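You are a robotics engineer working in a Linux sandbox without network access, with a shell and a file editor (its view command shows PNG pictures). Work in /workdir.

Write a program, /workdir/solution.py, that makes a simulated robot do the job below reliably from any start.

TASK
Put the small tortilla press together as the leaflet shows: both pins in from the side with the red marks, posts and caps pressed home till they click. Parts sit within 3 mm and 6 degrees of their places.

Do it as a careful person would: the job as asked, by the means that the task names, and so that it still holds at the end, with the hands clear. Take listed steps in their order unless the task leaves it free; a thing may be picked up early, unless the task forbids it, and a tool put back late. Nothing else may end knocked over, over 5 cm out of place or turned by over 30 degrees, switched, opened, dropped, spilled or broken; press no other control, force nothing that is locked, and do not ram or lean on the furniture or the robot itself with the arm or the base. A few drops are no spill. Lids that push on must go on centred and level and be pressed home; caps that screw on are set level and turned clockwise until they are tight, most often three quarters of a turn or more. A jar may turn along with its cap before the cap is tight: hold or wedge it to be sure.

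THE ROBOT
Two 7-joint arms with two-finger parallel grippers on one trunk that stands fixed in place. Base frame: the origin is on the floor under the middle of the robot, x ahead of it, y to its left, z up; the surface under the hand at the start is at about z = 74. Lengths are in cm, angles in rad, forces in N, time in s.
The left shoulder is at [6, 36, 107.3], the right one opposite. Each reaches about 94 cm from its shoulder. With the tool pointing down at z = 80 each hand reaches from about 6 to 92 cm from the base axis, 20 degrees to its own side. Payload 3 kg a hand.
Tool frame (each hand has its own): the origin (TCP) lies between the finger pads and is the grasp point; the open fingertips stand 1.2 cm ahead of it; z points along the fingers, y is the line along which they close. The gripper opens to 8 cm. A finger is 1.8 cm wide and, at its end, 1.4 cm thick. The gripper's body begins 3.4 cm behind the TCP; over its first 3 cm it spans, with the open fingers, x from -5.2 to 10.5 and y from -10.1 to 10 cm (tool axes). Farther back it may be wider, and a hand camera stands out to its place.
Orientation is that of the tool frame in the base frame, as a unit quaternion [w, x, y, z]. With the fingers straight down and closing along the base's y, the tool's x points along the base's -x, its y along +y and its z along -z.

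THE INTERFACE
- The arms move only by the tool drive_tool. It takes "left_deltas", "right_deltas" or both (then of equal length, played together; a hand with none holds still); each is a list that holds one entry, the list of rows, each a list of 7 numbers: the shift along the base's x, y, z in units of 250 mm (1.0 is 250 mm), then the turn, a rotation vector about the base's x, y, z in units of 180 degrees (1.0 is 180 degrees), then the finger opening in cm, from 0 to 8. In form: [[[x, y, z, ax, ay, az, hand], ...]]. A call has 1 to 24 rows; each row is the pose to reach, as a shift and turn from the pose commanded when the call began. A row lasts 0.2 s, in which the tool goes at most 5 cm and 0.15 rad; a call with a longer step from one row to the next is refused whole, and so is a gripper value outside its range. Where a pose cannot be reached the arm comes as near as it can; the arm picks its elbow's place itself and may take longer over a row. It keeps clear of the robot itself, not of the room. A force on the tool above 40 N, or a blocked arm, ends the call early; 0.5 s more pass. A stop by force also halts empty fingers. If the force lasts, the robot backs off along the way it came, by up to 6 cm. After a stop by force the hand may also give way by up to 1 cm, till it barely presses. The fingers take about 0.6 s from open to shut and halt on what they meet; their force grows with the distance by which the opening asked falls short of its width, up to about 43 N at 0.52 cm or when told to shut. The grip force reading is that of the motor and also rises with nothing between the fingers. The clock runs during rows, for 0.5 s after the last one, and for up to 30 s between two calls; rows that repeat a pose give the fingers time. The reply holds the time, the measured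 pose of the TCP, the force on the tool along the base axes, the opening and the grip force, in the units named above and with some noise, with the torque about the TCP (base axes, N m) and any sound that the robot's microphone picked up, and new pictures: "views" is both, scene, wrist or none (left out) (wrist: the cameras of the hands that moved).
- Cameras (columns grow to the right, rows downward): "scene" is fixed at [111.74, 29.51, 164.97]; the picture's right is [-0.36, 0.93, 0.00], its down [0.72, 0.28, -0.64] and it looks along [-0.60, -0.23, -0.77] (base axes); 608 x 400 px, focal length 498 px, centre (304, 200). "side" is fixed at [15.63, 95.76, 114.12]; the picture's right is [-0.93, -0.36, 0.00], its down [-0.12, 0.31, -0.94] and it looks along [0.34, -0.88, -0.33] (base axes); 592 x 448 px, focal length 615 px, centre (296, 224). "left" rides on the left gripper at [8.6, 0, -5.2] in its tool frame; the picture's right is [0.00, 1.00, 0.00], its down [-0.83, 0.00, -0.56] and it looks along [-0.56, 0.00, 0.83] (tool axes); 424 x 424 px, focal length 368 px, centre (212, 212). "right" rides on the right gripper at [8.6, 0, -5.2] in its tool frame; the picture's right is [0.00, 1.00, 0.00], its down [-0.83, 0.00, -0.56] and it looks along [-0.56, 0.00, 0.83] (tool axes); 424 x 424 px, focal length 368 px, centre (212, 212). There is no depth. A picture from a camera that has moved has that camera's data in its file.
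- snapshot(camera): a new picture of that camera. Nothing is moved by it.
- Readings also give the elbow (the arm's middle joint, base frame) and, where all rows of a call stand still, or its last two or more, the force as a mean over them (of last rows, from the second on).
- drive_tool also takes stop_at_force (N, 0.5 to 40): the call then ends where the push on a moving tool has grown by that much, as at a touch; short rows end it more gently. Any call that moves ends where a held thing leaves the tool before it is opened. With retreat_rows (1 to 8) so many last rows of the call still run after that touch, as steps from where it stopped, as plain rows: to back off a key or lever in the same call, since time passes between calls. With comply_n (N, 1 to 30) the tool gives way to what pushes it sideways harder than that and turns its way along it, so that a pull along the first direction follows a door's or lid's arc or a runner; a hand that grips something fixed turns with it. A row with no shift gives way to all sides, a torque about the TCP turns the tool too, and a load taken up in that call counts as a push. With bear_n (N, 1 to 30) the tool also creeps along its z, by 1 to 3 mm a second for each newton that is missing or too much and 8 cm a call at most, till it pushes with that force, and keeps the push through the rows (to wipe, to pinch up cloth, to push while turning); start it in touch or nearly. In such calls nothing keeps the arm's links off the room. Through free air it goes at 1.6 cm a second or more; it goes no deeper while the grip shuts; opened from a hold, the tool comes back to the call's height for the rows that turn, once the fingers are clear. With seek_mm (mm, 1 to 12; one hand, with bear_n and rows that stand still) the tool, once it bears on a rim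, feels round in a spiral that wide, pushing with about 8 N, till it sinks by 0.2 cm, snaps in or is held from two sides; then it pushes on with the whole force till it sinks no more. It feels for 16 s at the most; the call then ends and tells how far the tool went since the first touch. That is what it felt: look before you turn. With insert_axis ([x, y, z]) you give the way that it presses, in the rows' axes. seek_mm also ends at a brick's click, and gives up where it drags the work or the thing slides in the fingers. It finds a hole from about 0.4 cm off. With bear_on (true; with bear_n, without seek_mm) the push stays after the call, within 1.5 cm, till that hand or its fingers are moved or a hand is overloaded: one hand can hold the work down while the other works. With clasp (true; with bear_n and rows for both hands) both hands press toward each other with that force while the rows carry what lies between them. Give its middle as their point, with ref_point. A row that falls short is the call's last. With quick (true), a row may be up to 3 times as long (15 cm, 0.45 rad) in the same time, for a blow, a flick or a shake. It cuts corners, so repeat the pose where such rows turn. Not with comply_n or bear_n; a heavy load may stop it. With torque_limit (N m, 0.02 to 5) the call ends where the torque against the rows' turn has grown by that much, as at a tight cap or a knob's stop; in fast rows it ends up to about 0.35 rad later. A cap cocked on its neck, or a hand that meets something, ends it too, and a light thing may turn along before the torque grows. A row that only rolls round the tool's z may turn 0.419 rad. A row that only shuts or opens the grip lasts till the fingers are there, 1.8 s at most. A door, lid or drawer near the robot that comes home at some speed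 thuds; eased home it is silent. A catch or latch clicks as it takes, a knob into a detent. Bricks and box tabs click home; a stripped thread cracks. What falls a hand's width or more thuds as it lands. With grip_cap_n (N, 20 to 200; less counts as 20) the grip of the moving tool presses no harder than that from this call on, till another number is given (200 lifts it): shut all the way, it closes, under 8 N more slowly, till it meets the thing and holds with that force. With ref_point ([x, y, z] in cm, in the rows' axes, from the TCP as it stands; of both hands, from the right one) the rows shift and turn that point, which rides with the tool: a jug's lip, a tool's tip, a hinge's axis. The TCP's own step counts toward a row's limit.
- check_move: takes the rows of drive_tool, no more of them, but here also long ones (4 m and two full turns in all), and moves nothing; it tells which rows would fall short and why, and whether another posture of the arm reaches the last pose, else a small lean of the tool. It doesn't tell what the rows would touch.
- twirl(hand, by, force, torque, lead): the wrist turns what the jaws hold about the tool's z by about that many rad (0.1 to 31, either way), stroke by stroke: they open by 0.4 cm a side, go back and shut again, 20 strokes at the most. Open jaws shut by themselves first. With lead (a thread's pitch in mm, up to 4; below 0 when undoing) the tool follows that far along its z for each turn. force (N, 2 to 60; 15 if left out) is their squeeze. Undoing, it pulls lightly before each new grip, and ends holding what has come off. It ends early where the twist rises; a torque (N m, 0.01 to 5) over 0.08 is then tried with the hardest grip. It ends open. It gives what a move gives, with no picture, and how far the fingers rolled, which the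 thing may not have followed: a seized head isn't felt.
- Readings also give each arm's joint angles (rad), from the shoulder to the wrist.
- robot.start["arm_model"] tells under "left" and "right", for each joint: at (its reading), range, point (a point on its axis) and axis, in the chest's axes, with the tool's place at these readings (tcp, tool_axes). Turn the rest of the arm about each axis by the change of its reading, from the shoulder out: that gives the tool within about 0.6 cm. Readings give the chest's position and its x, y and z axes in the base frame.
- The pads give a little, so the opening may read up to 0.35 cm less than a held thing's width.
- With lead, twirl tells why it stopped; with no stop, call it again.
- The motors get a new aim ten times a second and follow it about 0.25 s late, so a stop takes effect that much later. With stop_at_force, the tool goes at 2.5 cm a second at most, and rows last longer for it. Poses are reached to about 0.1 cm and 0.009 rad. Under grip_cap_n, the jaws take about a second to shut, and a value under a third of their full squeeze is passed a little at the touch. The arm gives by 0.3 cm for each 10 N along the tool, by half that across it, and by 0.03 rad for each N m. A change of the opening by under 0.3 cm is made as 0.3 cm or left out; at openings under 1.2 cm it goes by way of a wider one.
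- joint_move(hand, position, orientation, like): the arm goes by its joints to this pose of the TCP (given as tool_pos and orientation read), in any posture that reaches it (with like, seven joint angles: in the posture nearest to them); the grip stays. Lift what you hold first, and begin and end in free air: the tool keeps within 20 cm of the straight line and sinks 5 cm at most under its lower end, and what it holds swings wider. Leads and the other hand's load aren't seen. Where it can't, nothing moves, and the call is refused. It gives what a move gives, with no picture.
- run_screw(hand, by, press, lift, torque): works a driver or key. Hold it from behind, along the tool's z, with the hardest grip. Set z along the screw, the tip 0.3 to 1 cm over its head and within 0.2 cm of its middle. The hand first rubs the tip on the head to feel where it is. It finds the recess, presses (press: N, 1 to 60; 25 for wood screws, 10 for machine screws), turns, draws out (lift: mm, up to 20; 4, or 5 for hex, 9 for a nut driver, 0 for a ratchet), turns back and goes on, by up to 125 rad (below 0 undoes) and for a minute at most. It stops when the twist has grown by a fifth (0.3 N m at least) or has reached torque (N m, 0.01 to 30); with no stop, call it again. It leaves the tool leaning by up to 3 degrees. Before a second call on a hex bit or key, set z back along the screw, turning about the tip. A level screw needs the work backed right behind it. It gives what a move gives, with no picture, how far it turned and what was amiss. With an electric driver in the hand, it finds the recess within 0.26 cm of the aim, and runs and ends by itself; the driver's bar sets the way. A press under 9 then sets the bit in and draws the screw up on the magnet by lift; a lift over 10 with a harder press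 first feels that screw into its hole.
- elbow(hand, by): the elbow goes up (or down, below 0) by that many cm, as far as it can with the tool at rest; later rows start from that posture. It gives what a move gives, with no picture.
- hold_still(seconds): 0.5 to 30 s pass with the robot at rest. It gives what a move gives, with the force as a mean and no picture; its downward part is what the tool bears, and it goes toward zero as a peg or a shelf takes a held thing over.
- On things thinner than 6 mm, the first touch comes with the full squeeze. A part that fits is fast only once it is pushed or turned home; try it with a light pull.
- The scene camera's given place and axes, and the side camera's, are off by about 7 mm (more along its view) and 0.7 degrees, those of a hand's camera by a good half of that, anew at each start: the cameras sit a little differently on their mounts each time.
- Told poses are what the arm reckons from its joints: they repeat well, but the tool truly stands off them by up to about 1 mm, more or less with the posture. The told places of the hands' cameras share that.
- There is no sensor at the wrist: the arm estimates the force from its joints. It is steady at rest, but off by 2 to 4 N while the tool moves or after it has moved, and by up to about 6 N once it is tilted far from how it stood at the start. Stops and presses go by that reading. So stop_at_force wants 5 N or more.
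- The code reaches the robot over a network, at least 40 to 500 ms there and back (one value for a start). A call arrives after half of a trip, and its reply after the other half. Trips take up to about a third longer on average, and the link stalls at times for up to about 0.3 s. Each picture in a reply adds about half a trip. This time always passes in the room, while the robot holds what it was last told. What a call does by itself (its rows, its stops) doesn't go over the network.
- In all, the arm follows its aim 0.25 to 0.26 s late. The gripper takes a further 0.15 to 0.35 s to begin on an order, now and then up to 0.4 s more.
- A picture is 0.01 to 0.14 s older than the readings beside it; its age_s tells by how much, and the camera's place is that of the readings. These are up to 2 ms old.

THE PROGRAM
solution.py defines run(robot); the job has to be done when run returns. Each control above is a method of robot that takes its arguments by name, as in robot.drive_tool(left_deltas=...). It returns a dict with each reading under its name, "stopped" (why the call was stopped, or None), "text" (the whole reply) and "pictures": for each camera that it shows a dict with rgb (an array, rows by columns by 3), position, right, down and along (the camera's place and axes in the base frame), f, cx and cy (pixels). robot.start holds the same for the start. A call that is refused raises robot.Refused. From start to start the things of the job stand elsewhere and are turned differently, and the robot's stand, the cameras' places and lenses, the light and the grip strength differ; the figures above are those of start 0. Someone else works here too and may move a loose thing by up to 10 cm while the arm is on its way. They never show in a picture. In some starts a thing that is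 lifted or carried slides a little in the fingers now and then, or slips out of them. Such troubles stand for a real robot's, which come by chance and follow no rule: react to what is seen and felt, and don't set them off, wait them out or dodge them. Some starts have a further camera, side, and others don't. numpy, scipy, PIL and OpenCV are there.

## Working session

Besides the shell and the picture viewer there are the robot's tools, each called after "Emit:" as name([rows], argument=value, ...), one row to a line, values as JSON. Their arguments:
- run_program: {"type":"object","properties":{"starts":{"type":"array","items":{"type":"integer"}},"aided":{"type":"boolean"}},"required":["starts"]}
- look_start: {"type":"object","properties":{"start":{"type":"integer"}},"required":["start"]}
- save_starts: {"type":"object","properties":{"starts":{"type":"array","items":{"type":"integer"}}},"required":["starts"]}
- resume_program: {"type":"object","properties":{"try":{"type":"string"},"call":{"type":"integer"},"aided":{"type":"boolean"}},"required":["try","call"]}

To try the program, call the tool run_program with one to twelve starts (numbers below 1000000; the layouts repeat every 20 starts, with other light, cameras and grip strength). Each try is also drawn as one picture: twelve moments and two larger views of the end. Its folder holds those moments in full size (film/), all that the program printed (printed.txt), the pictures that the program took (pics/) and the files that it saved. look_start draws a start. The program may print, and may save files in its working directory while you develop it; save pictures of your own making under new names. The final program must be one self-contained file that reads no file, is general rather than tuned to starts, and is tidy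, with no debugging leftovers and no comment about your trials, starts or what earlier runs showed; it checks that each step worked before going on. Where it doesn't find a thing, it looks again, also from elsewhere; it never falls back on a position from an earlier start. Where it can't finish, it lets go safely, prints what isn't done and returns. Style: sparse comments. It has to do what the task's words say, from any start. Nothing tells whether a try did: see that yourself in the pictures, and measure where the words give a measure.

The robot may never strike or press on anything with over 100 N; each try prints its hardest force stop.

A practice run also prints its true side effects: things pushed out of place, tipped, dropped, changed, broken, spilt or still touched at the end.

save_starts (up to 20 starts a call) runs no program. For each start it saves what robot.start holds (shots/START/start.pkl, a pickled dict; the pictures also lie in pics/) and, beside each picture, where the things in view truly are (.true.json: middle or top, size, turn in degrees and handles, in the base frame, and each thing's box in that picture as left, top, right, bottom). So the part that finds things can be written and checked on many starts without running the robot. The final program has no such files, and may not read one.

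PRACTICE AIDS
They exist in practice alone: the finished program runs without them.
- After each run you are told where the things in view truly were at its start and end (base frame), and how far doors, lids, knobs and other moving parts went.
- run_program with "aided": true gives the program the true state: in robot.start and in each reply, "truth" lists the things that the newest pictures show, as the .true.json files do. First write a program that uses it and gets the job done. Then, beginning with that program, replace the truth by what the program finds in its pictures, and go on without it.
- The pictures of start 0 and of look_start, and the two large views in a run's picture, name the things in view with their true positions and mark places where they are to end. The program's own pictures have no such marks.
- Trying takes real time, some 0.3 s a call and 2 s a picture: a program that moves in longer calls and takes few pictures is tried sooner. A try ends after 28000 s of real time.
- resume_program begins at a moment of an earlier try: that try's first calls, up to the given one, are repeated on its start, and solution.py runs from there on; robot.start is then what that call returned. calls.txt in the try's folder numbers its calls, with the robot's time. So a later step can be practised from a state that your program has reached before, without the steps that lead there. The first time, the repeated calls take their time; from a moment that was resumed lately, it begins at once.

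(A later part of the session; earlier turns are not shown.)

```bash
cd /workdir && wc -l src/*.py && cat src/a_shapes.py src/b_vision.py
```

```text
  280 src/a_shapes.py
  259 src/b_vision.py
  131 src/c_motion.py
  193 src/d_parts.py
  271 src/e_bench.py
  410 src/f_job.py
 1544 total
"""Puts the tortilla press together with two arms and their hand cameras. Lengths are in cm."""
import itertools

import cv2
import numpy as np
from scipy.spatial.transform import Rotation

inv = np.linalg.inv
norm = np.linalg.norm


# ---------------------------------------------------------------- frames

def shift(x=0.0, y=0.0, z=0.0):
    T = np.eye(4)
    T[:3, 3] = x, y, z
    return T


def twist(v):
    T = shift(*v[:3])
    T[:3, :3] = Rotation.from_rotvec(v[3:]).as_matrix()
    return T


def turn(axis, degrees):
    return twist(np.eye(6)[3 + 'xyz'.index(axis)] * np.radians(degrees))


def place(T, points):
    return np.asarray(points, float) @ T[:3, :3].T + T[:3, 3]


def moved(T, position):
    T = T.copy()
    T[:3, 3] = position
    return T


def rotvec(T):
    return Rotation.from_matrix(T[:3, :3]).as_rotvec()


def angle(A, B):
    return np.degrees(norm(rotvec(inv(A) @ B)))


def raised(T, height):
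    return moved(T, [T[0, 3], T[1, 3], max(T[2, 3], height)])


def gap(A, B):
    return norm(A[:3, 3] - B[:3, 3])


def heading(v):
    return np.degrees(np.arctan2(v[1], v[0]))


def wrap(degrees):
    return (degrees + 180) % 360 - 180


# ---------------------------------------------------------------- shapes
# An edge sample is a row: the point, the edge's direction, and a step out of the solid.

def line(a, b, out=(0, 0, 0.02), step=0.3):
    a, b = np.array(a, float), np.array(b, float)
    n = max(2, round(norm(b - a) / step) - 1)
    points = a + (b - a) * np.arange(1, n + 1)[:, None] / (n + 1)
    return np.hstack([points, np.tile((b - a) / norm(b - a), (n, 1)), np.tile(out, (n, 1))])


def ring(centre, axis, radius, side=1, count=20):
    n, u, v = np.roll(np.eye(3), -axis, axis=0)
    a = np.arange(count)[:, None] * 2 * np.pi / count
    points = np.array(centre) + radius * (np.cos(a) * u + np.sin(a) * v)
    return np.hstack([points, np.cos(a) * v - np.sin(a) * u, np.tile(0.02 * side * n, (count, 1))])


def oblong(x0, x1, y0, y1, z, step=0.3):
    corners = [(x0, y0, z), (x1, y0, z), (x1, y1, z), (x0, y1, z)]
    return np.vstack([line(corners[k - 1], corners[k], step=step) for k in range(4)])


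def box_edges(box, bevel, step):
    edges = []
    for along, i, j in ((0, 1, 2), (1, 2, 0), (2, 0, 1)):
        for si, sj in itertools.product((0, 1), repeat=2):
            out, a = np.zeros(3), np.zeros(3)
            out[[i, j]] = 2 * si - 1, 2 * sj - 1
            a[[i, j]] = box[si][i], box[sj][j]
            a -= bevel * out
            b = a.copy()
            a[along], b[along] = box[0][along], box[1][along]
            edges.append(line(a, b, out * (bevel + 0.01), step))
    return np.vstack(edges)


def ray_hits(points, eye, boxes):
    """Which of the points a box hides from the eye."""
    rays = eye - points
    rays[np.abs(rays) < 1e-9] = 1e-9
    hit = np.zeros(len(points), bool)
    for low, high in boxes:
        a, b = (low - points) / rays, (high - points) / rays
        enter, leave = np.minimum(a, b).max(1), np.maximum(a, b).min(1)
        hit |= (leave > np.maximum(enter, 0)) & (enter < 1)
    return hit


def solid(boxes, pose):
    """Boxes as rows of a centre and three half edges."""
    boxes = np.asarray(boxes, float)
    halves = (boxes[:, 1] - boxes[:, 0])[:, :, None] / 2 * pose[:3, :3].T
    return np.concatenate([place(pose, boxes.mean(1))[:, None], halves], 1)


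def clearance(A, B):
    """How far two solids stand apart at least; below 0 where they overlap."""
    a, b = np.repeat(A, len(B), 0), np.tile(B, (len(A), 1, 1))
    edges = np.concatenate([a[:, 1:], b[:, 1:]], 1)
    axes = np.concatenate([edges, np.cross(a[:, 1:, None], b[:, None, 1:]).reshape(-1, 9, 3)], 1)
    size = norm(axes, axis=2)
    apart = abs(axes @ (a[:, 0] - b[:, 0])[..., None])[..., 0] - abs(axes @ edges.transpose(0, 2, 1)).sum(2)
    return np.where(size > 1e-6, apart / (size + 1e-12), -99).max(1).min()


def lowest(A):
    return (A[:, 0, 2] - abs(A[:, 1:, 2]).sum(1)).min()


class Shape:
    """Boxes (low, high), rods (axis, from, to, radius, bevels), drawn lines, boxes without edges,
    and groups of spots with their colour, on the thing and on the ground beside it."""

    def __init__(self, boxes=(), rods=(), marks=(), bulk=(), spots=(), beside=(), bevel=0.03, step=0.3):
        self.rods, self.spots, self.beside, self.step = rods, spots, beside, step
        self.fixed = np.vstack([np.zeros((0, 9)), *marks, *(box_edges(b, bevel, step) for b in boxes)])
        boxes = [np.array(b, float) for b in (*boxes, *bulk)]
        self.cores = boxes + [self.rod_box(rod, 0.68, 0.1) for rod in rods]
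        self.bounds = boxes + [self.rod_box(rod, 1.0, 0.0) for rod in rods]

    @staticmethod
    def rod_box(rod, scale, inset):
        axis, start, end, radius, _ = rod
        box = np.array([[-radius * scale] * 3, [radius * scale] * 3])
        box[:, axis] = start + inset, end - inset
        return box

    def edges(self, eye):
        """The edge samples that an eye at this point of the shape's frame sees."""
        found = [self.fixed]
        for axis, start, end, radius, bevels in self.rods:
            n, count = np.eye(3)[axis], max(8, int(7 * radius / self.step))
            across = eye - n * eye[axis]
            u = across / (norm(across) + 1e-9)
            c = min(1.0, radius / (norm(across) + 1e-9))
            for side, at, bevel in zip((-1, 1), (start, end), bevels):
                r = c * u + side * np.sqrt(1 - c * c) * np.cross(n, u)
                found.append(line(n * (start + bevels[0]) + radius * r, n * (end - bevels[1]) + radius * r, 0.02 * r, self.step))
                rim = ring(n * (at - side * bevel), axis, radius, side, count)
                facing, ahead = (rim[:, :3] - n * rim[0, axis]) @ u > c * radius, side * (eye[axis] - at) > 0
                found.append(rim[facing | (ahead and not bevel)])
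                if bevel and ahead:
                    found.append(ring(n * at, axis, radius - bevel, side, count))
        found = np.vstack(found)
        return found[~ray_hits(found[:, :3] + found[:, 6:], eye, self.cores)]


class Assembly:
    """Shapes that are joined, each at its pose."""
    beside = ()

    def __init__(self, members):
        self.members = members
        spots = [(name, place(T, points), T) for shape, T in members for name, points in shape.spots]
        spots = [(name, points[self.shows(points, [0, 0, 1000], T)]) for name, points, T in spots]
        self.spots = [(name, np.vstack([p for n, p in spots if n == name])) for name in ('light', 'dark')]

    def shows(self, points, eye, own):
        hidden = np.zeros(len(points), bool)
        for shape, T in self.members:
            if T is not own:
                hidden |= ray_hits(place(inv(T), points), place(inv(T), eye), shape.cores)
        return ~hidden

    def edges(self, eye):
        found = []
        for shape, T in self.members:
            samples = (shape.edges(place(inv(T), eye)).reshape(-1, 3, 3) @ T[:3, :3].T).reshape(-1, 9)
            samples[:, :3] += T[:3, 3]
            found.append(samples[self.shows(samples[:, :3] + samples[:, 6:], eye, T)])
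        return np.vstack(found)


def grid(xs, ys, z):
    return np.array([(x, y, z) for x in xs for y in ys], float)


def holes(faces, y, z):
    return [ring((x, y, z), 0, 0.39, side) for x, side in faces]


def pin_shape(tip):
    along = np.linspace(-0.5, tip - 0.5, 10)
    return Shape(rods=[(0, -0.82, 0.8, 0.89, (0.14, 0.1)), (0, 0.8, tip, 0.34, (0, 0.19))],
                 spots=[('grey', grid(along, [0], 0))],
                 beside=[('grey', grid(along, [y], -0.5)) for y in (-1.7, 1.7)], step=0.15)


HINGE = (9.0, 3.8)
SOCKET_X, SOCKET_Y, SOCKET_TOP, SOCKET_FLOOR = 2.12, -9.8, 2.7, 1.1
POST_HEIGHT, POST_HOLE = 8.05, 6.3
PIVOT = (SOCKET_Y, SOCKET_FLOOR + POST_HOLE)
BOARD_HEIGHT, LEAFLET_TILT = 1.2, 29

# Every part's x axis runs along its pin. The base has its red marks at +x and its ears at +y.
BASE = Shape(
    boxes=[((-8, -7.5, 0), (8, 7.5, 2.7)), ((-4, -12, 0), (4, -7.5, 2.7)),
           ((-5, 7.45, 0), (-3, 10.4, 5)), ((3, 7.45, 0), (5, 10.4, 5))],
    marks=[ring((0, -0.2, 2.78), 2, 6.6, count=130), *holes([(-5, -1), (-3, 1), (3, -1), (5, 1)], *HINGE),
           *(oblong(x - 0.9, x + 0.9, SOCKET_Y - 1.5, SOCKET_Y + 1.5, SOCKET_TOP, 0.2) for x in (-SOCKET_X, SOCKET_X))],
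    spots=[('light', grid([-4, 0, 4], [-4, 0, 4], 2.8)),
           ('dark', np.vstack([grid([-6.8, 6.8], [-6.4, 6.2], 2.7), grid([0], [-11, -9], 2.7), grid([-4], [8, 9.5], 5)]))])
POST = Shape(
    boxes=[((-0.85, -1.46, 0), (0.85, 1.46, POST_HEIGHT))], marks=holes([(-0.85, -1), (0.85, 1)], 0, POST_HOLE),
    spots=[('dark', np.vstack([grid([-0.4, 0.4], [-0.9, 0.9], z) for z in (1, 4, 7.6)]))], bevel=0.01, step=0.2)
LID = Shape(
    boxes=[((-8, -7.1, 0), (8, 7.1, 1.95)), ((-2.9, 7.1, 0), (2.9, 10.17, 1.95)), ((-1.5, -3.43, 1.95), (1.5, 4.57, 3.48))],
    marks=[*holes([(-2.9, -1), (2.9, 1)], 9.1, 1.0), oblong(-1.51, 1.51, -3.44, 4.58, 1.95)],
    spots=[('light', np.vstack([grid([-6.5, -4, 4, 6.5], [-5.5, 0, 5.5], 2), grid([-2, 0, 2], [8, 9.5], 2)])),
           ('dark', grid([-0.8, 0.8], [-2.5, 0.5, 3.5], 3.5))])
LEVER = Shape(
    boxes=[((-1.1, -1.2, -1.1), (1.1, 17.8, 1.1))], rods=[(1, 17.8, 24.75, 1.03, (0, 0.3))],
    marks=holes([(-1.1, -1), (1.1, 1)], 0, 0), spots=[('light', grid([-0.4, 0.4], np.linspace(-0.5, 24, 12), 0.95))],
    beside=[('grey', grid([x], np.linspace(-0.5, 24, 10), 0)) for x in (-2.2, 2.2)])
LONG_PIN, SHORT_PIN = pin_shape(12.1), pin_shape(8.1)
CAP = Shape(rods=[(0, -0.84, 0.73, 0.9, (0.15, 0))], marks=[ring((0.73, 0, 0), 0, 0.31)], step=0.12,
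            spots=[('black', grid([-0.5, 0, 0.5], [-0.5, 0, 0.5], 0))])
BOARD = Shape(
    marks=[*(line((x, -42, 0), (x, 42, 0), step=2) for x in (-16.5, 16.5)),
           *(line((-16.5, y, 0), (16.5, y, 0), step=0.8) for y in (-42, 42))],
    spots=[('grey', grid(np.linspace(-15, 15, 8), [y], 0)) for y in (-40.5, 40.5)],
    beside=[('wood', grid(np.linspace(-15, 15, 8), [y], 0)) for y in (-43.5, 43.5)])
LEAFLET = Shape(
    marks=[line((0, -21, 0), (0, 21, 0), (-0.1, 0, 0), 0.6), *(line((0, y, 0), (0, y, 20), (-0.1, 0, 0), 0.6) for y in (-21, 21))],
    bulk=[((0, -21, 0), (6, 21, 31))], spots=[('grey', grid([0], np.linspace(-20, 20, 15), 0.8))],
    beside=[('wood', grid([-0.8], np.linspace(-20, 20, 15), -0.4)), ('wood', grid([0], [-25, -23, 23, 25], 0.8))])


def finger_shape(opening):
    """The crisp edges of the two pads, as a hand's own camera sees them."""
    marks = []
    for side in (-1, 1):
        y = side * (opening / 2 + np.array([0.2, 0.3, 0.8, 0.944, 1.4]))
        marks += [line((0.88, y[3], -0.59), (0.88, y[3], 0.98), step=0.08),
                  line((0.88, y[0], 0.98), (0.88, y[4], 0.98), step=0.08),
                  line((0.68, y[2], -0.59), (-0.79, y[2], -0.59), step=0.12),
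                  line((-0.79, y[1], -0.59), (-0.79, y[2], -0.59), step=0.1)]
    return Shape(marks=marks)


def finger_boxes(opening):
    half = opening / 2
    boxes = [((-0.9, half, -0.6), (0.9, half + 1.33, 1.2)), ((-1.0, half + 0.8, -1.5), (1.0, half + 2.1, -0.6)),
             ((-1.1, half + 1.2, -3.4), (1.1, half + 2.7, -1.5))]
    mirrored = [((low[0], -high[1], low[2]), (high[0], -low[1], high[2])) for low, high in boxes]
    return [np.array(b) for b in boxes + mirrored]


HAND_BOXES = [np.array(b, float) for b in (
    ((-2.4, -10.2, -10), (2.4, 10.2, -3.4)), ((-5.3, -1.8, -8.8), (-2.4, 1.8, -4.6)),
    ((6.4, -1.8, -8.2), (10.6, 1.8, -3.8)), ((2.4, -0.8, -10), (6.4, 0.8, -6)),
    ((-6, -8, -17), (6, 8, -10)), ((-5.5, -5.5, -30), (5.5, 5.5, -17)))]
PADDED_HAND = [box + [[-0.5], [0.5]] for box in HAND_BOXES]


def hand_body(pose, opening):
    return solid(PADDED_HAND + finger_boxes(opening), pose)


# ---------------------------------------------------------------- pictures

CAMERA = shift(8.65, 0, -5.09) @ turn('y', -34.23) @ turn('z', 90)
OPPONENT = np.array([[0.33, 0.34, 0.33], [1, -1, 0], [0.4, 0.4, -0.8]], np.float32)


def ramp(value, zero, one):
    return np.clip((value - zero) / (one - zero), 0, 1)


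def pick_pixels(image, uv, how=cv2.INTER_LINEAR):
    uv = uv.astype(np.float32)
    return cv2.remap(image, uv[..., 0], uv[..., 1], how, borderMode=cv2.BORDER_REPLICATE)


class Eye:
    """A hand's camera at some pose of that hand, with the things that may stand in its way."""

    def __init__(self, hand, tool, things):
        self.hand, self.tool, self.things, self.opening = hand, tool, things, hand.opening
        self.hands = [(hand, finger_boxes(hand.opening), tool),
                      (hand.other, HAND_BOXES + finger_boxes(hand.other.opening), hand.other.pose)]

    @property
    def camera(self):
        return self.tool @ self.hand.mount

    def project(self, points):
        local = place(inv(self.camera), points)
        return local[..., :2] / np.maximum(local[..., 2:], 1e-3) * self.hand.focal + self.hand.centre

    def sees(self, points, subject=None, margin=4):
        uv = self.project(points)
        seen = ((uv > margin) & (uv < 2 * self.hand.centre - margin)).all(1)
        things = [(t, t.shape.cores, t.pose) for t in self.things if t.known and not t.rides_on(subject)]
        for owner, boxes, pose in self.hands + things:
            if owner is not subject and seen.any():
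                back = inv(pose)
                seen[seen] = ~ray_hits(place(back, points[seen]), place(back, self.camera[:3, 3]), boxes)
        return seen

    def outline(self, shape, pose, subject):
        """For each edge sample in view: its point, its pixel, the edge's direction in the picture,
        and how many pixels the edge goes sideways as the point moves."""
        camera = self.camera
        samples = shape.edges(place(inv(pose), camera[:3, 3]))
        samples = samples[self.sees(place(pose, samples[:, :3] + samples[:, 6:]), subject)]
        points = place(pose, samples[:, :3])
        uv = self.project(points)
        tangent = self.project(points + 0.01 * samples[:, 3:6] @ pose[:3, :3].T) - uv
        keep = norm(tangent, axis=1) > 0.02
        points, uv, tangent = points[keep], uv[keep], tangent[keep] / norm(tangent[keep], axis=1, keepdims=True)
        normal = tangent[:, ::-1] * [-1, 1]
        slope = np.c_[normal * self.hand.focal, -((uv - self.hand.centre) * normal).sum(1)]
        return points, uv, tangent, slope / place(inv(camera), points)[:, 2:] @ camera[:3, :3].T

    def information(self, thing, point):
        points, _, _, slopes = self.outline(thing.figure, thing.pose, thing)
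        J = twist_slopes(points, slopes, shift(*point))
        return J.T @ J


class View(Eye):
    """A hand camera's picture."""

    def __init__(self, hand, reply, things):
        picture = reply['pictures'][hand.side]
        axes = np.array([picture[k] for k in ('right', 'down', 'along')], float).T
        tool = shift(*reply[hand.side + '_tool_pos'])
        tool[:3, :3] = Rotation.from_matrix(axes @ CAMERA[:3, :3].T).as_matrix()
        super().__init__(hand, tool, things)
        self.rgb = picture['rgb'].astype(np.float32)
        self.image = cv2.GaussianBlur(self.rgb, (0, 0), 0.6) @ OPPONENT.T
        self.slopes = np.gradient(self.image, axis=(1, 0))
        self.colours = self.colour_classes()

    def colour_classes(self):
        log = np.log(cv2.GaussianBlur(self.rgb, (0, 0), 1.0) + 8)
        r, g, b = log[:300].reshape(-1, 3).T
        neutral = (abs(r - b + 0.08) < 0.2) & (abs(2 * g - r - b) < 0.2) & (g > 4.1) & (g < 5.4)
        white = np.median(np.c_[r, g, b][neutral], 0) if neutral.sum() > 3000 else np.array([4.89, 4.92, 4.97])
        r, g, b = np.moveaxis(log - white.astype(np.float32), 2, 0)
        hue, grey = (r - g) / np.maximum(r - b, 0.1), ramp(abs(r - b), 0.25, 0.12)
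        return {'dark': ramp(r - g, 0.17, 0.28) * ramp(hue, 0.43, 0.5), 'grey': grey, 'wood': 1 - grey,
                'light': ramp(r - b, 0.15, 0.28) * ramp(r - g, 0.36, 0.27) * ramp(g, -0.35, -0.1),
                'black': grey * ramp(g, -0.1, -0.45)}

    def measure(self, shape, pose, reach, subject=None):
        """For each edge sample in view: its point, how far the picture's edge lies from it (pixels),
        how strong that edge is, and how that distance changes as the point moves."""
        points, uv, tangent, slopes = self.outline(shape, pose, subject)
        if not len(points):
            return points, np.zeros(0), np.zeros(0), slopes
        normal = tangent[:, ::-1] * [-1, 1]
        offsets = np.arange(-reach - 0.5, reach + 0.6, 0.5)
        path = uv[:, None] + normal[:, None] * offsets[:, None]
        gx, gy = (sum(pick_pixels(s, path + k * tangent[:, None], cv2.INTER_CUBIC) for k in (-1, 0, 1)) / 3
                  for s in self.slopes)
        across, along = (norm(gx * d[:, :1, None] + gy * d[:, 1:, None], axis=2) for d in (normal, tangent))
        peak = (across[:, 1:-1] >= across[:, :-2]) & (across[:, 1:-1] > across[:, 2:])
        strength = np.maximum(across - along, 0)[:, 1:-1] * peak
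        best = (np.sqrt(strength) * np.exp(-0.5 * (offsets[1:-1] / reach) ** 2)).argmax(1)
        rows = np.arange(len(points))
        a, b, c = (across[rows, best + k] for k in range(3))
        miss = offsets[best + 1] + np.clip(0.25 * (a - c) / np.minimum(a - 2 * b + c, -1e-6), -0.25, 0.25)
        return points, miss, ramp(strength[rows, best], 1.0, 8.0), slopes

    def contrast(self, pose, centre, subject):
        """How a hole in a face across the x axis stands out from its rim; None where it isn't seen."""
        inner, outer = (place(pose, ring(centre, 0, radius, count=8)[:, :3]) for radius in (0.15, 0.6))
        sight = place(inv(pose), self.camera[:3, 3]) - centre
        if sight[0] * np.sign(centre[0]) < 0.35 * norm(sight) or not self.sees(inner, subject).all():
            return None
        inner, outer = (np.median(pick_pixels(self.image[..., 0], self.project(p)[None])) for p in (inner, outer))
        return abs(float(np.log((outer + 4) / (inner + 4))))


def twist_slopes(points, slopes, frame):
    return np.hstack([slopes @ frame[:3, :3], np.cross(points - frame[:3, 3], slopes) @ frame[:3, :3]])


def robust_step(J, miss, weight, reach, spread, so_far):
    stiffness = 1 / np.maximum(spread, 1e-6) ** 2
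    step = np.zeros(J.shape[1])
    for scale in (1.0, 0.6, 0.4, 0.3, 0.25, 0.25):
        w = weight / (1 + ((J @ step - miss) / (scale * reach)) ** 2) ** 1.5 * min(1, 2 / reach)
        step = np.linalg.solve(J.T @ (J * w[:, None]) + np.diag(stiffness), J.T @ (w * miss) - stiffness * so_far)
    return step


def spread(x, y, z, rx, ry, rz):
    return np.r_[x, y, z, np.radians([rx, ry, rz])]


def support(miss, weight):
    return float(np.mean(weight * np.exp(-0.5 * (miss / 0.8) ** 2))) if len(miss) >= 12 else 0.0


def fit(shape, pose, views, freedom, reaches=(6, 4, 3, 2, 2), subject=None, carriers=None, pivot=None):
    """Moves the pose till the shape's edges lie on those of the views; returns it and how well they do.
    With carriers, the pose counts from these frames, one a view. Freedom is in the axes of the pivot."""
    carriers = carriers or [np.eye(4)] * len(views)
    pivot = shift(*pose[:3, 3]) if pivot is None else pivot
    first, total = pose, np.zeros(6)
    for k, reach in enumerate((*reaches, 2)):
        found = [v.measure(shape, c @ pose, reach, subject) for v, c in zip(views, carriers)]
        miss, weight = (np.concatenate([f[i] for f in found]) for i in (1, 2))
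        if len(miss) < 12 or k == len(reaches):
            return pose, support(miss, weight)
        here = pivot @ shift(*total[:3])
        J = np.vstack([twist_slopes(f[0], f[3], c @ here) for f, c in zip(found, carriers)])
        total += robust_step(J, miss, weight, reach, freedom, total)
        pose = pivot @ twist(total) @ inv(pivot) @ first


def calibrate(hand, views, part):
    """Finds how the camera sits on the hand, from the fingers and the base. Returns the base's pose and the fit."""
    freedom = np.r_[spread(0.5, 0.5, 0.5, 0.5, 0.5, 0.5), spread(3, 3, 0.3, 0.05, 0.05, 10), [0.03] * 3 * len(views)]
    total, first, base, hand.mount = np.zeros(len(freedom)), part.pose, part.pose, CAMERA
    for reach, finger_reach in ((14, 0), (10, 0), (7, 0), (5, 14), (4, 8), (3, 5), (2, 3), (2, 2)):
        rows, misses, weights = [], [], []
        for k, view in enumerate(views):
            own = slice(12 + 3 * k, 15 + 3 * k)
            targets = [(BASE, shift(*total[own]) @ base, reach, part)]
            if finger_reach:
                targets.append((finger_shape(view.opening), view.tool, finger_reach, hand))
            for shape, pose, width, subject in targets:
                points, miss, weight, slopes = view.measure(shape, pose, width, subject)
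                J = np.zeros((len(miss), len(total)))
                J[:, :6] = -twist_slopes(points, slopes, view.camera)
                if shape is BASE:
                    J[:, 6:12], J[:, own] = twist_slopes(points, slopes, shift(*base[:3, 3])), slopes
                rows.append(J)
                misses.append(miss)
                weights.append(weight)
        miss, weight = np.concatenate(misses), np.concatenate(weights)
        total += robust_step(np.vstack(rows), miss, weight, max(reach, finger_reach / 2), freedom, total)
        hand.mount = CAMERA @ twist(total[:6])
        base = shift(*first[:3, 3]) @ twist(total[6:12]) @ moved(first, 0)
    return base, support(miss, weight)


def colour_match(shape, pose, views, subject, ground=True):
    shares = []
    for floor, groups in ((0.1, shape.spots), (0.4, shape.beside if ground else ())):
        for name, spots in groups:
            points = place(pose, spots)
            values = [pick_pixels(v.colours[name], v.project(points)[None])[0][v.sees(points, subject)] for v in views]
            values = np.concatenate(values)
            shares += [floor + (1 - floor) * min(1.0, values.mean() / 0.8)] if len(values) else []
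    return float(np.prod(shares))


class Plan:
    """The views laid flat on level planes over a part of the table, for searching it."""
    BINS = 12

    def __init__(self, views, low, high, subject, cell):
        self.views, self.subject, self.cell, self.planes = views, subject, cell, {}
        self.xs, self.ys = (np.arange(low[k], high[k], cell) for k in range(2))

    def plane(self, height):
        if height not in self.planes:
            x, y = np.meshgrid(self.xs, self.ys, indexing='ij')
            points = np.dstack([x, y, np.full_like(x, height)])
            count, layers = np.zeros(x.shape, np.float32), {}
            for view in self.views:
                coarse = points[::3, ::3]
                seen = view.sees(coarse.reshape(-1, 3), self.subject, 8).reshape(coarse.shape[:2])
                seen = np.kron(seen, np.ones((3, 3), np.float32))[:len(x), :x.shape[1]]
                uv = view.project(points)
                blur = max(0.3, 0.4 * self.cell * view.hand.focal / max(view.camera[2, 3] - height, 5))
                gx, gy = np.gradient(pick_pixels(cv2.GaussianBlur(view.image, (0, 0), blur), uv), axis=(0, 1))
                c, s = (gy * gy - gx * gx).sum(2), -2 * (gx * gy).sum(2)
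                size = np.hypot(c, s) + 1e-6
                gain = ramp(np.sqrt(size), 2, 10) / size
                new = {k: gain * np.maximum(c * np.cos(a) + s * np.sin(a), 0) ** 2 / size
                       for k, a in enumerate(np.arange(self.BINS, dtype=np.float32) * 2 * np.pi / self.BINS)}
                new.update({name: pick_pixels(image, uv) for name, image in view.colours.items()})
                for key, layer in new.items():
                    layers[key] = layers.get(key, 0) + seen * layer
                count += seen
            self.planes[height] = {key: cv2.GaussianBlur(layer / np.maximum(count, 1), (0, 0), 0.7)
                                   for key, layer in layers.items()}
        return self.planes[height]

    def search(self, shape, rest, ground, count, yaws):
        """The likeliest poses of a shape that rests like this, turned about the vertical."""
        rest = shift(z=ground) @ rest
        samples = shape.edges(place(inv(rest), [0, 0, 1000]))
        points, directions = place(rest, samples[:, :3]), samples[:, 3:6] @ rest[:3, :3].T
        level = abs(directions[:, 2]) < 0.5
        chosen = np.flatnonzero(level & (points[:, 2] >= min(points[level, 2].max() - 0.01, ground + 0.5)))
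        chosen = chosen[np.linspace(0, len(chosen) - 1, min(len(chosen), 70)).astype(int)]
        probes = [(points[k], heading(directions[k]), 1 / len(chosen)) for k in chosen]
        for share, groups in ((0.5, shape.spots), (0.3, shape.beside)):
            probes += [(point, name, share / len(spots) / len(groups)) for name, spots in groups for point in place(rest, spots)]
        middle = np.mean([p[0] for p in probes], 0) * [1, 1, 0]
        radius = max(norm((p[0] - middle)[:2]) for p in probes)
        nx, ny, peaks = len(self.xs), len(self.ys), []
        for yaw in np.arange(*yaws, min(10.0, np.degrees(2.5 * self.cell / radius))):
            spin, score = turn('z', yaw) @ shift(*-middle), np.zeros((nx, ny), np.float32)
            for point, kind, share in probes:
                key = kind if isinstance(kind, str) else round((kind + yaw) * self.BINS / 180) % self.BINS
                i, j = np.round(place(spin, point)[:2] / self.cell).astype(int)
                layer = self.plane(0.5 * round(point[2] / 0.5))[key][max(i, 0):nx + i, max(j, 0):ny + j]
                score[max(-i, 0):nx - i, max(-j, 0):ny - j] += np.float32(share) * layer
            for _ in range(5):
                i, j = np.unravel_index(score.argmax(), score.shape)
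                at = shift(self.xs[i], self.ys[j], 0)
                peaks.append((score[i, j], yaw, at, at @ spin @ rest))
                score[max(0, i - 8):i + 9, max(0, j - 8):j + 9] = 0
        best = []
        for peak in sorted(peaks, key=lambda p: -p[0]):
            if len(best) < count and all(gap(peak[2], b[2]) > 1.5 or abs(wrap(peak[1] - b[1])) > 60 for b in best):
                best.append(peak)
        return [peak[3] for peak in best]
```

```bash
cd /workdir && cat src/c_motion.py src/d_parts.py
```

```text
# ---------------------------------------------------------------- arms

DOWN = turn('y', 180)
UP = np.array([0.0, 0.0, 1.0])


class Trouble(Exception):
    """A step didn't go as it should."""


def lean_and_yaw(T):
    """Splits a tool's attitude into its lean from straight down and its turn about the vertical."""
    axis = np.array([T[1, 2], -T[0, 2], 0])
    lean = axis / (norm(axis) + 1e-12) * np.arctan2(norm(axis), -T[2, 2])
    return lean, heading(-Rotation.from_rotvec(-lean).apply(T[:3, 0]))


def tilt(T):
    return np.degrees(np.arccos(np.clip(-T[2, 2], -1, 1)))


def aimed(point, yaw, lean, distance):
    """The tool pose whose camera looks at the point from this far."""
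    T = turn('z', yaw) @ turn('y', -lean) @ DOWN
    camera = T @ CAMERA
    return moved(T, point - camera[:3, 2] * distance - camera[:3, 3])


class Hand:
    def __init__(self, robot, side, log):
        self.robot, self.side, self.log = robot, side, log
        self.sign = 1 if side == 'left' else -1
        self.shoulder = np.array(robot.start['chest position']) + robot.start['arm_model'][side]['point'][0]
        picture = robot.start['pictures'][side]
        self.focal, self.centre = picture['f'], np.array([picture['cx'], picture['cy']]) - 0.5
        self.mount, self.asked, self.other = CAMERA, min(self.opening, 8.0), None
        self.rest = shift(40, 56 * self.sign, 103) @ DOWN

    def read(self, name):
        return np.array(self.log[-1][f'{self.side}_{name}'], float)

    @property
    def pose(self):
        T = shift(*self.read('tool_pos'))
        T[:3, :3] = Rotation.from_quat(np.roll(self.read('orientation'), -1)).as_matrix()
        return T

    @property
    def opening(self):
        return float(self.read('grip_width'))

    def wrist(self, T):
        return place(T, [0, 0, -20.7]) - self.shoulder

    def yaw_in_range(self, T, joint7=-45.0):
        """The yaw, counted in the full turn that lies nearest to this angle of the last joint."""
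        middle = heading(self.wrist(T)) + self.sign * joint7
        return middle + wrap(lean_and_yaw(T)[1] - middle)

    def strain(self, T):
        """0 for an easy pose, 1 at about the arm's limits."""
        roll = abs(self.yaw_in_range(T) - heading(self.wrist(T)) + 45 * self.sign)
        reach = norm(self.wrist(T))
        return max(0, (roll - 110) / 52, (reach - 68) / 11, (38 - reach) / 9, (tilt(T) - 25) / 40)

    def path(self, goals, step, swing=0.135):
        """Poses from here through the goals, turning the way that the wrist can."""
        T = self.pose
        yaw = self.yaw_in_range(T, np.degrees(self.read('joint angles')[6]))
        state, poses = np.r_[T[:3, 3], lean_and_yaw(T)[0], np.radians(yaw)], []
        for goal in goals:
            change = np.r_[goal[:3, 3], lean_and_yaw(goal)[0], np.radians(self.yaw_in_range(goal))] - state
            n = int(np.ceil(max(norm(change[:3]) / step, (norm(change[3:6]) + abs(change[6])) / swing) - 1e-6))
            for k in range(1, n + 1):
                s = state + change * k / n
                poses.append(twist(s[:6]) @ turn('z', np.degrees(s[6])) @ DOWN)
            state = state + change
        return poses or [T]

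    def rows(self, poses, start):
        rows, last = [], np.zeros(3)
        for T in poses:
            by = rotvec(T @ inv(start)) / np.pi
            last = min((by, by - 2 * by / (norm(by) + 1e-12)), key=lambda v: norm(v - last))
            rows.append([*(T[:3, 3] - start[:3, 3]) / 25, *last, self.asked])
        return {self.side + '_deltas': [np.round(rows, 6).tolist()]}

    def drive(self, poses, **options):
        """Plays the poses as rows; tells whether they ran to their end."""
        start = self.pose
        for k in range(0, len(poses), 22):
            now = poses[k:k + 22]
            self.log.append(self.robot.drive_tool(**self.rows(now, start), **options))
            note('CALL', self, self.log[-1], now[-1])  #D
            if self.log[-1]['stopped'] or gap(self.pose, now[-1]) > 1.5:
                return False
            start = now[-1]
        return True

    def check(self, goals):
        """Whether the arm can follow the whole way, and whether it may get to its end."""
        poses = self.path(goals, 15, 0.6)
        poses = poses if len(poses) <= 24 else self.path(goals, 100, 1.2)[:24]
        try:
            text = self.robot.check_move(**self.rows(poses, self.pose))['text']
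            note('CHECK', self, text)  #D
            return 'fall short' not in text, 'no clear posture' not in text
        except self.robot.Refused:
            return False, True

    def move(self, *goals, step=4.0):
        """Drives through the goals; tells whether the hand got there."""
        ended = self.drive(self.path(goals, step))
        return ended and gap(self.pose, goals[-1]) < 0.6 and angle(self.pose, goals[-1]) < 3

    def line(self, by, step):
        n, start = int(norm(by) / step) + 1, self.pose
        return [shift(*np.multiply(by, k / n)) @ start for k in range(1, n + 1)]

    def slide(self, by, step=1.0):
        return self.drive(self.line(by, step))

    def feel(self, by, step=0.15, force=6):
        """A straight move that ends at a touch; tells whether it touched."""
        return not self.drive(self.line(by, step), stop_at_force=force)

    def grip(self, opening):
        self.asked = float(opening)
        self.drive([self.pose] * 3)


# ---------------------------------------------------------------- parts

ACROSS = turn('z', 90)


class Thing:
    """Something on the table. Its pose counts from its carrier: a hand, the base, or nothing."""
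    # The attitudes in which it is expected, may lie after a fall, or may lean on something.
    rests, fallen, leans = [shift()], [], []
    # Poses that look the same but for the holes, and those holes.
    twins, bores = [], []
    # How far its pose is in doubt on the table and in the fingers, and the score of a sure sighting.
    slack, wobble, sure = spread(2, 2, 0.08, 0.05, 0.05, 10), spread(0.4, 0.12, 0.4, 0.4, 4, 0.4), 0.5
    middle, key, distance = (0, 0, 0), (0, 0, 0), 24
    # A site is where the tool may hold it: a frame, the width there, how far the TCP stays back, a cost.
    # Spare sites only serve to lay it down anew; from a tip it topples into its rest.
    sites, spare_sites, rolls, tips = [], [], [shift()], [shift()]
    pitches, gapes = (0, 15, -15, 30, -30), (1.8, 1.1, 0.6)

    def __init__(self, name, shape):
        self.name, self.shape = name, shape
        self.carrier, self.local, self.lost, self.doubted = None, None, True, []

    @property
    def known(self):
        return not self.lost and getattr(self.carrier, 'known', True)

    @property
    def pose(self):
        return self.local if self.carrier is None else self.carrier.pose @ self.local

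    @property
    def centre(self):
        return place(self.pose, self.middle)

    @property
    def figure(self):
        return self.shape

    def body(self, pose=None):
        return solid(self.shape.bounds, self.pose if pose is None else pose)

    def rides_on(self, thing):
        return isinstance(thing, Base) and self.carrier is thing

    def put(self, pose, carrier=None):
        self.carrier, self.local, self.lost = carrier, pose if carrier is None else inv(carrier.pose) @ pose, False

    def lose(self):
        self.carrier, self.local, self.lost = None, self.pose, True

    def tidy(self, pose):
        """Of the poses that are the same for this thing, the one to work with."""
        return pose

    def grounded(self, attitude):
        return shift(z=-lowest(self.body(attitude))) @ attitude

    def goals(self, mounted):
        """Where the hand may let go, in the base's frame: a cost, the pose, and the pose to come from."""
        return []

    def grips(self, spare=False):
        """Ways to take it: a cost, its roll into line with the pads, the tool's pose on it, the width."""
        ways = itertools.product(self.sites + self.spare_sites * spare, (0, 180), self.pitches, self.rolls)
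        for (site, width, back, cost), flip, pitch, roll in ways:
            grip = site @ turn('z', flip) @ turn('y', pitch) @ DOWN @ shift(z=-back)
            yield cost + abs(pitch) / 60 + norm(rotvec(roll)) * 1.5, roll, grip, width


class Leaflet(Thing):
    rests = [shift(z=0.1 - BOARD_HEIGHT) @ turn('y', LEAFLET_TILT)]


class Base(Thing):
    middle = key = (0, -0.8, 2.7)
    sites = [(shift(x, 9, 3.2) @ ACROSS, 2.0, 0, 0) for x in (-4, 4)]
    sites += [(shift(x, SOCKET_Y, 7), 2.92, 0, 1) for x in (-SOCKET_X, SOCKET_X)]
    pitches, sure = (0,), 0.45

    def __init__(self, parts):
        super().__init__('base', BASE)
        self.parts = parts

    @property
    def mounted(self):
        return [part for part in self.parts if part.carrier is self]

    @property
    def figure(self):
        return Assembly([(BASE, shift()), *((part.shape, part.local) for part in self.mounted)])


class Post(Thing):
    middle, distance, sure = (0, 0, 5), 20, 0.6
    slack = spread(2, 2, 0.1, 0.5, 0.5, 10)
    fallen = [turn('y', 90), turn('x', 90)]
    leans = [turn(axis, degrees) for axis in 'xy' for degrees in (25, 50, 72, 108)]
    twins, bores = [shift(z=POST_HEIGHT) @ turn('x', 180)], [(x, 0, POST_HOLE) for x in (-0.85, 0.85)]
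    sites = [(shift(z=6.7), 2.92, 0, 0), (shift(z=6.7), 2.92, 0.8, 0.4),
             (shift(z=7.3) @ ACROSS, 1.7, 0, 0.5), (shift(z=7.3) @ ACROSS, 1.7, 0.5, 0.7)]
    spare_sites = [(shift(z=z) @ spin @ turn('y', pitch), width, 0.6, 0)
                   for z, pitch in ((4, 90), (4, -90), (1.2, 180)) for spin, width in ((shift(), 2.92), (ACROSS, 1.7))]
    pitches = (0, 15, -15, 30, -30, 45, -45, 52, -52, 60, -60)

    def goals(self, mounted):
        for x, flip in itertools.product((-SOCKET_X, SOCKET_X), (0, 180)):
            goal = shift(x, SOCKET_Y, SOCKET_FLOOR) @ turn('z', flip)
            if all(gap(goal, part.local) > 1 for part in mounted):
                yield 0, goal, shift(z=SOCKET_TOP - SOCKET_FLOOR + 1) @ goal


class Lid(Thing):
    middle, key, seat = (0, 1.5, 2), (0, 9.1, 1), shift(0, -0.1, 2.8)
    slack = spread(2, 2, 0.15, 0.5, 0.5, 10)
    leans = [turn(axis, degrees) for axis in 'xy' for degrees in (7, -7, 15, -15, 25, -25)]
    sites = [(shift(0, 0.57 + y, 3.3) @ ACROSS, 3.0, 0, abs(y) / 4) for y in (0, -2, 2)]

    def goals(self, mounted):
        yield 0, self.seat, shift(z=2.9) @ self.seat


class Lever(Thing):
    middle, seat, distance = (0, 11.8, 0), shift(0, *PIVOT), 28
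    rests = [shift(z=1.4) @ turn('y', roll) for roll in (0, -20, 20)]
    leans = [turn('x', degrees) for degrees in (7, -7, 14, -14, 22, -22)]
    twins, bores = [turn('y', 90)], [(-1.1, 0, 0), (1.1, 0, 0)]
    slack = spread(2, 2, 0.4, 4, 4, 10)
    sites = [(shift(0, 11.3 + y, 0) @ ACROSS, 2.2, 0.45, abs(y) / 5) for y in (0, -3, 3, -6, 6)]
    spare_sites = [(shift(0, 20.5, 0) @ turn('y', roll) @ ACROSS, 2.0, 0.6, 0) for roll in (0, 70, -70, 110, -110)]
    spare_sites += [(shift(0, 11.3, 0) @ turn('y', roll) @ ACROSS, 2.2, 0.45, 0) for roll in (90, -90)]
    rolls = [turn('y', roll) for roll in (0, -10, 10, -20, 20, -30, 30)]
    tips = [turn('y', roll) for roll in (0, 35, -35)]

    def tidy(self, pose):
        return pose if pose[2, 2] > 0 else pose @ turn('y', 180)

    def goals(self, mounted):
        yield 0, self.seat, shift(z=3.4) @ self.seat


class Round(Thing):
    rolls = [turn('x', roll) for roll in (0, -15, 15, -30, 30)]
    distance = 18

    def __init__(self, name, shape, axis, face):
        super().__init__(name, shape)
        self.axis, self.face = axis, face

    def tidy(self, pose):
        return pose @ turn('x', -np.degrees(np.arctan2(pose[2, 1], pose[2, 2])))


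class Pin(Round):
    rests, fallen = [shift(z=0.95)], [turn('y', 3.5)]
    leans = [turn('y', degrees) for degrees in (12, -6, 22, -15, -28)]
    slack, sure = spread(2, 2, 0.12, 1.5, 1.5, 10), 0.42
    sites = [(shift(-0.55), 1.72, 0.5, 0), (shift(0), 1.72, 0.5, 0.4), (shift(-0.55), 1.72, 0.9, 0.6)]

    def __init__(self, name, shape, axis, face, through):
        super().__init__(name, shape, axis, face)
        self.length, self.through = shape.rods[1][2], through
        self.middle, self.key = (self.length / 2 - 1, 0, 0), (self.length, 0, 0)
        self.seat = shift(face + 0.8, *axis) @ turn('z', 180)

    def goals(self, mounted):
        for short, roll in itertools.product((0.15, 1, 2, 2.7, 3.4, 4.2), (0, -15, 15)):
            seat = self.seat @ turn('x', roll)
            yield short / 10 + abs(roll) / 30, seat @ shift(-short), seat @ shift(-self.length - 0.4)


class Cap(Round):
    key, distance, sure = (0.73, 0, 0), 16, 0.55
    rests, fallen = [shift(z=1.05)], [turn('y', 90)]
    twins, bores = [shift(-0.1) @ turn('z', 180)], [key]
    slack, wobble = spread(2, 2, 0.2, 1.5, 1.5, 15), spread(0.4, 0.12, 0.4, 0.4, 1.5, 0.4)
    sites = [(shift(x), 1.7, 1.03, abs(x + 0.3)) for x in (-0.3, 0.1, -0.7)]
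    spare_sites = [(turn('x', spin) @ turn('y', pitch), 1.7, 0.7, 0)
                   for spin in (0, 60, 120) for pitch in (50, 72, 90, 108, -50, -72, -90, -108)]
    spare_sites += [(shift(y=y) @ ACROSS, 1.55, 0.5, abs(y)) for y in (0, -0.5, 0.5)]
    tips = [turn('y', pitch) for pitch in (0, 28, -28)]
    pitches, gapes = (0,), (0.8,)

    def __init__(self, name, shape, pin):
        super().__init__(name, shape, pin.axis, pin.face)
        self.pin, self.seat = pin, shift(pin.face + 0.8 - pin.length + 0.25, *pin.axis)

    def goals(self, mounted):
        for roll in (0, -15, 15, -30, -34, -38):
            seat = self.seat @ turn('x', roll)
            yield abs(roll) / 60, seat @ shift(-0.15), shift(-2.3, 0, 1) @ seat
```

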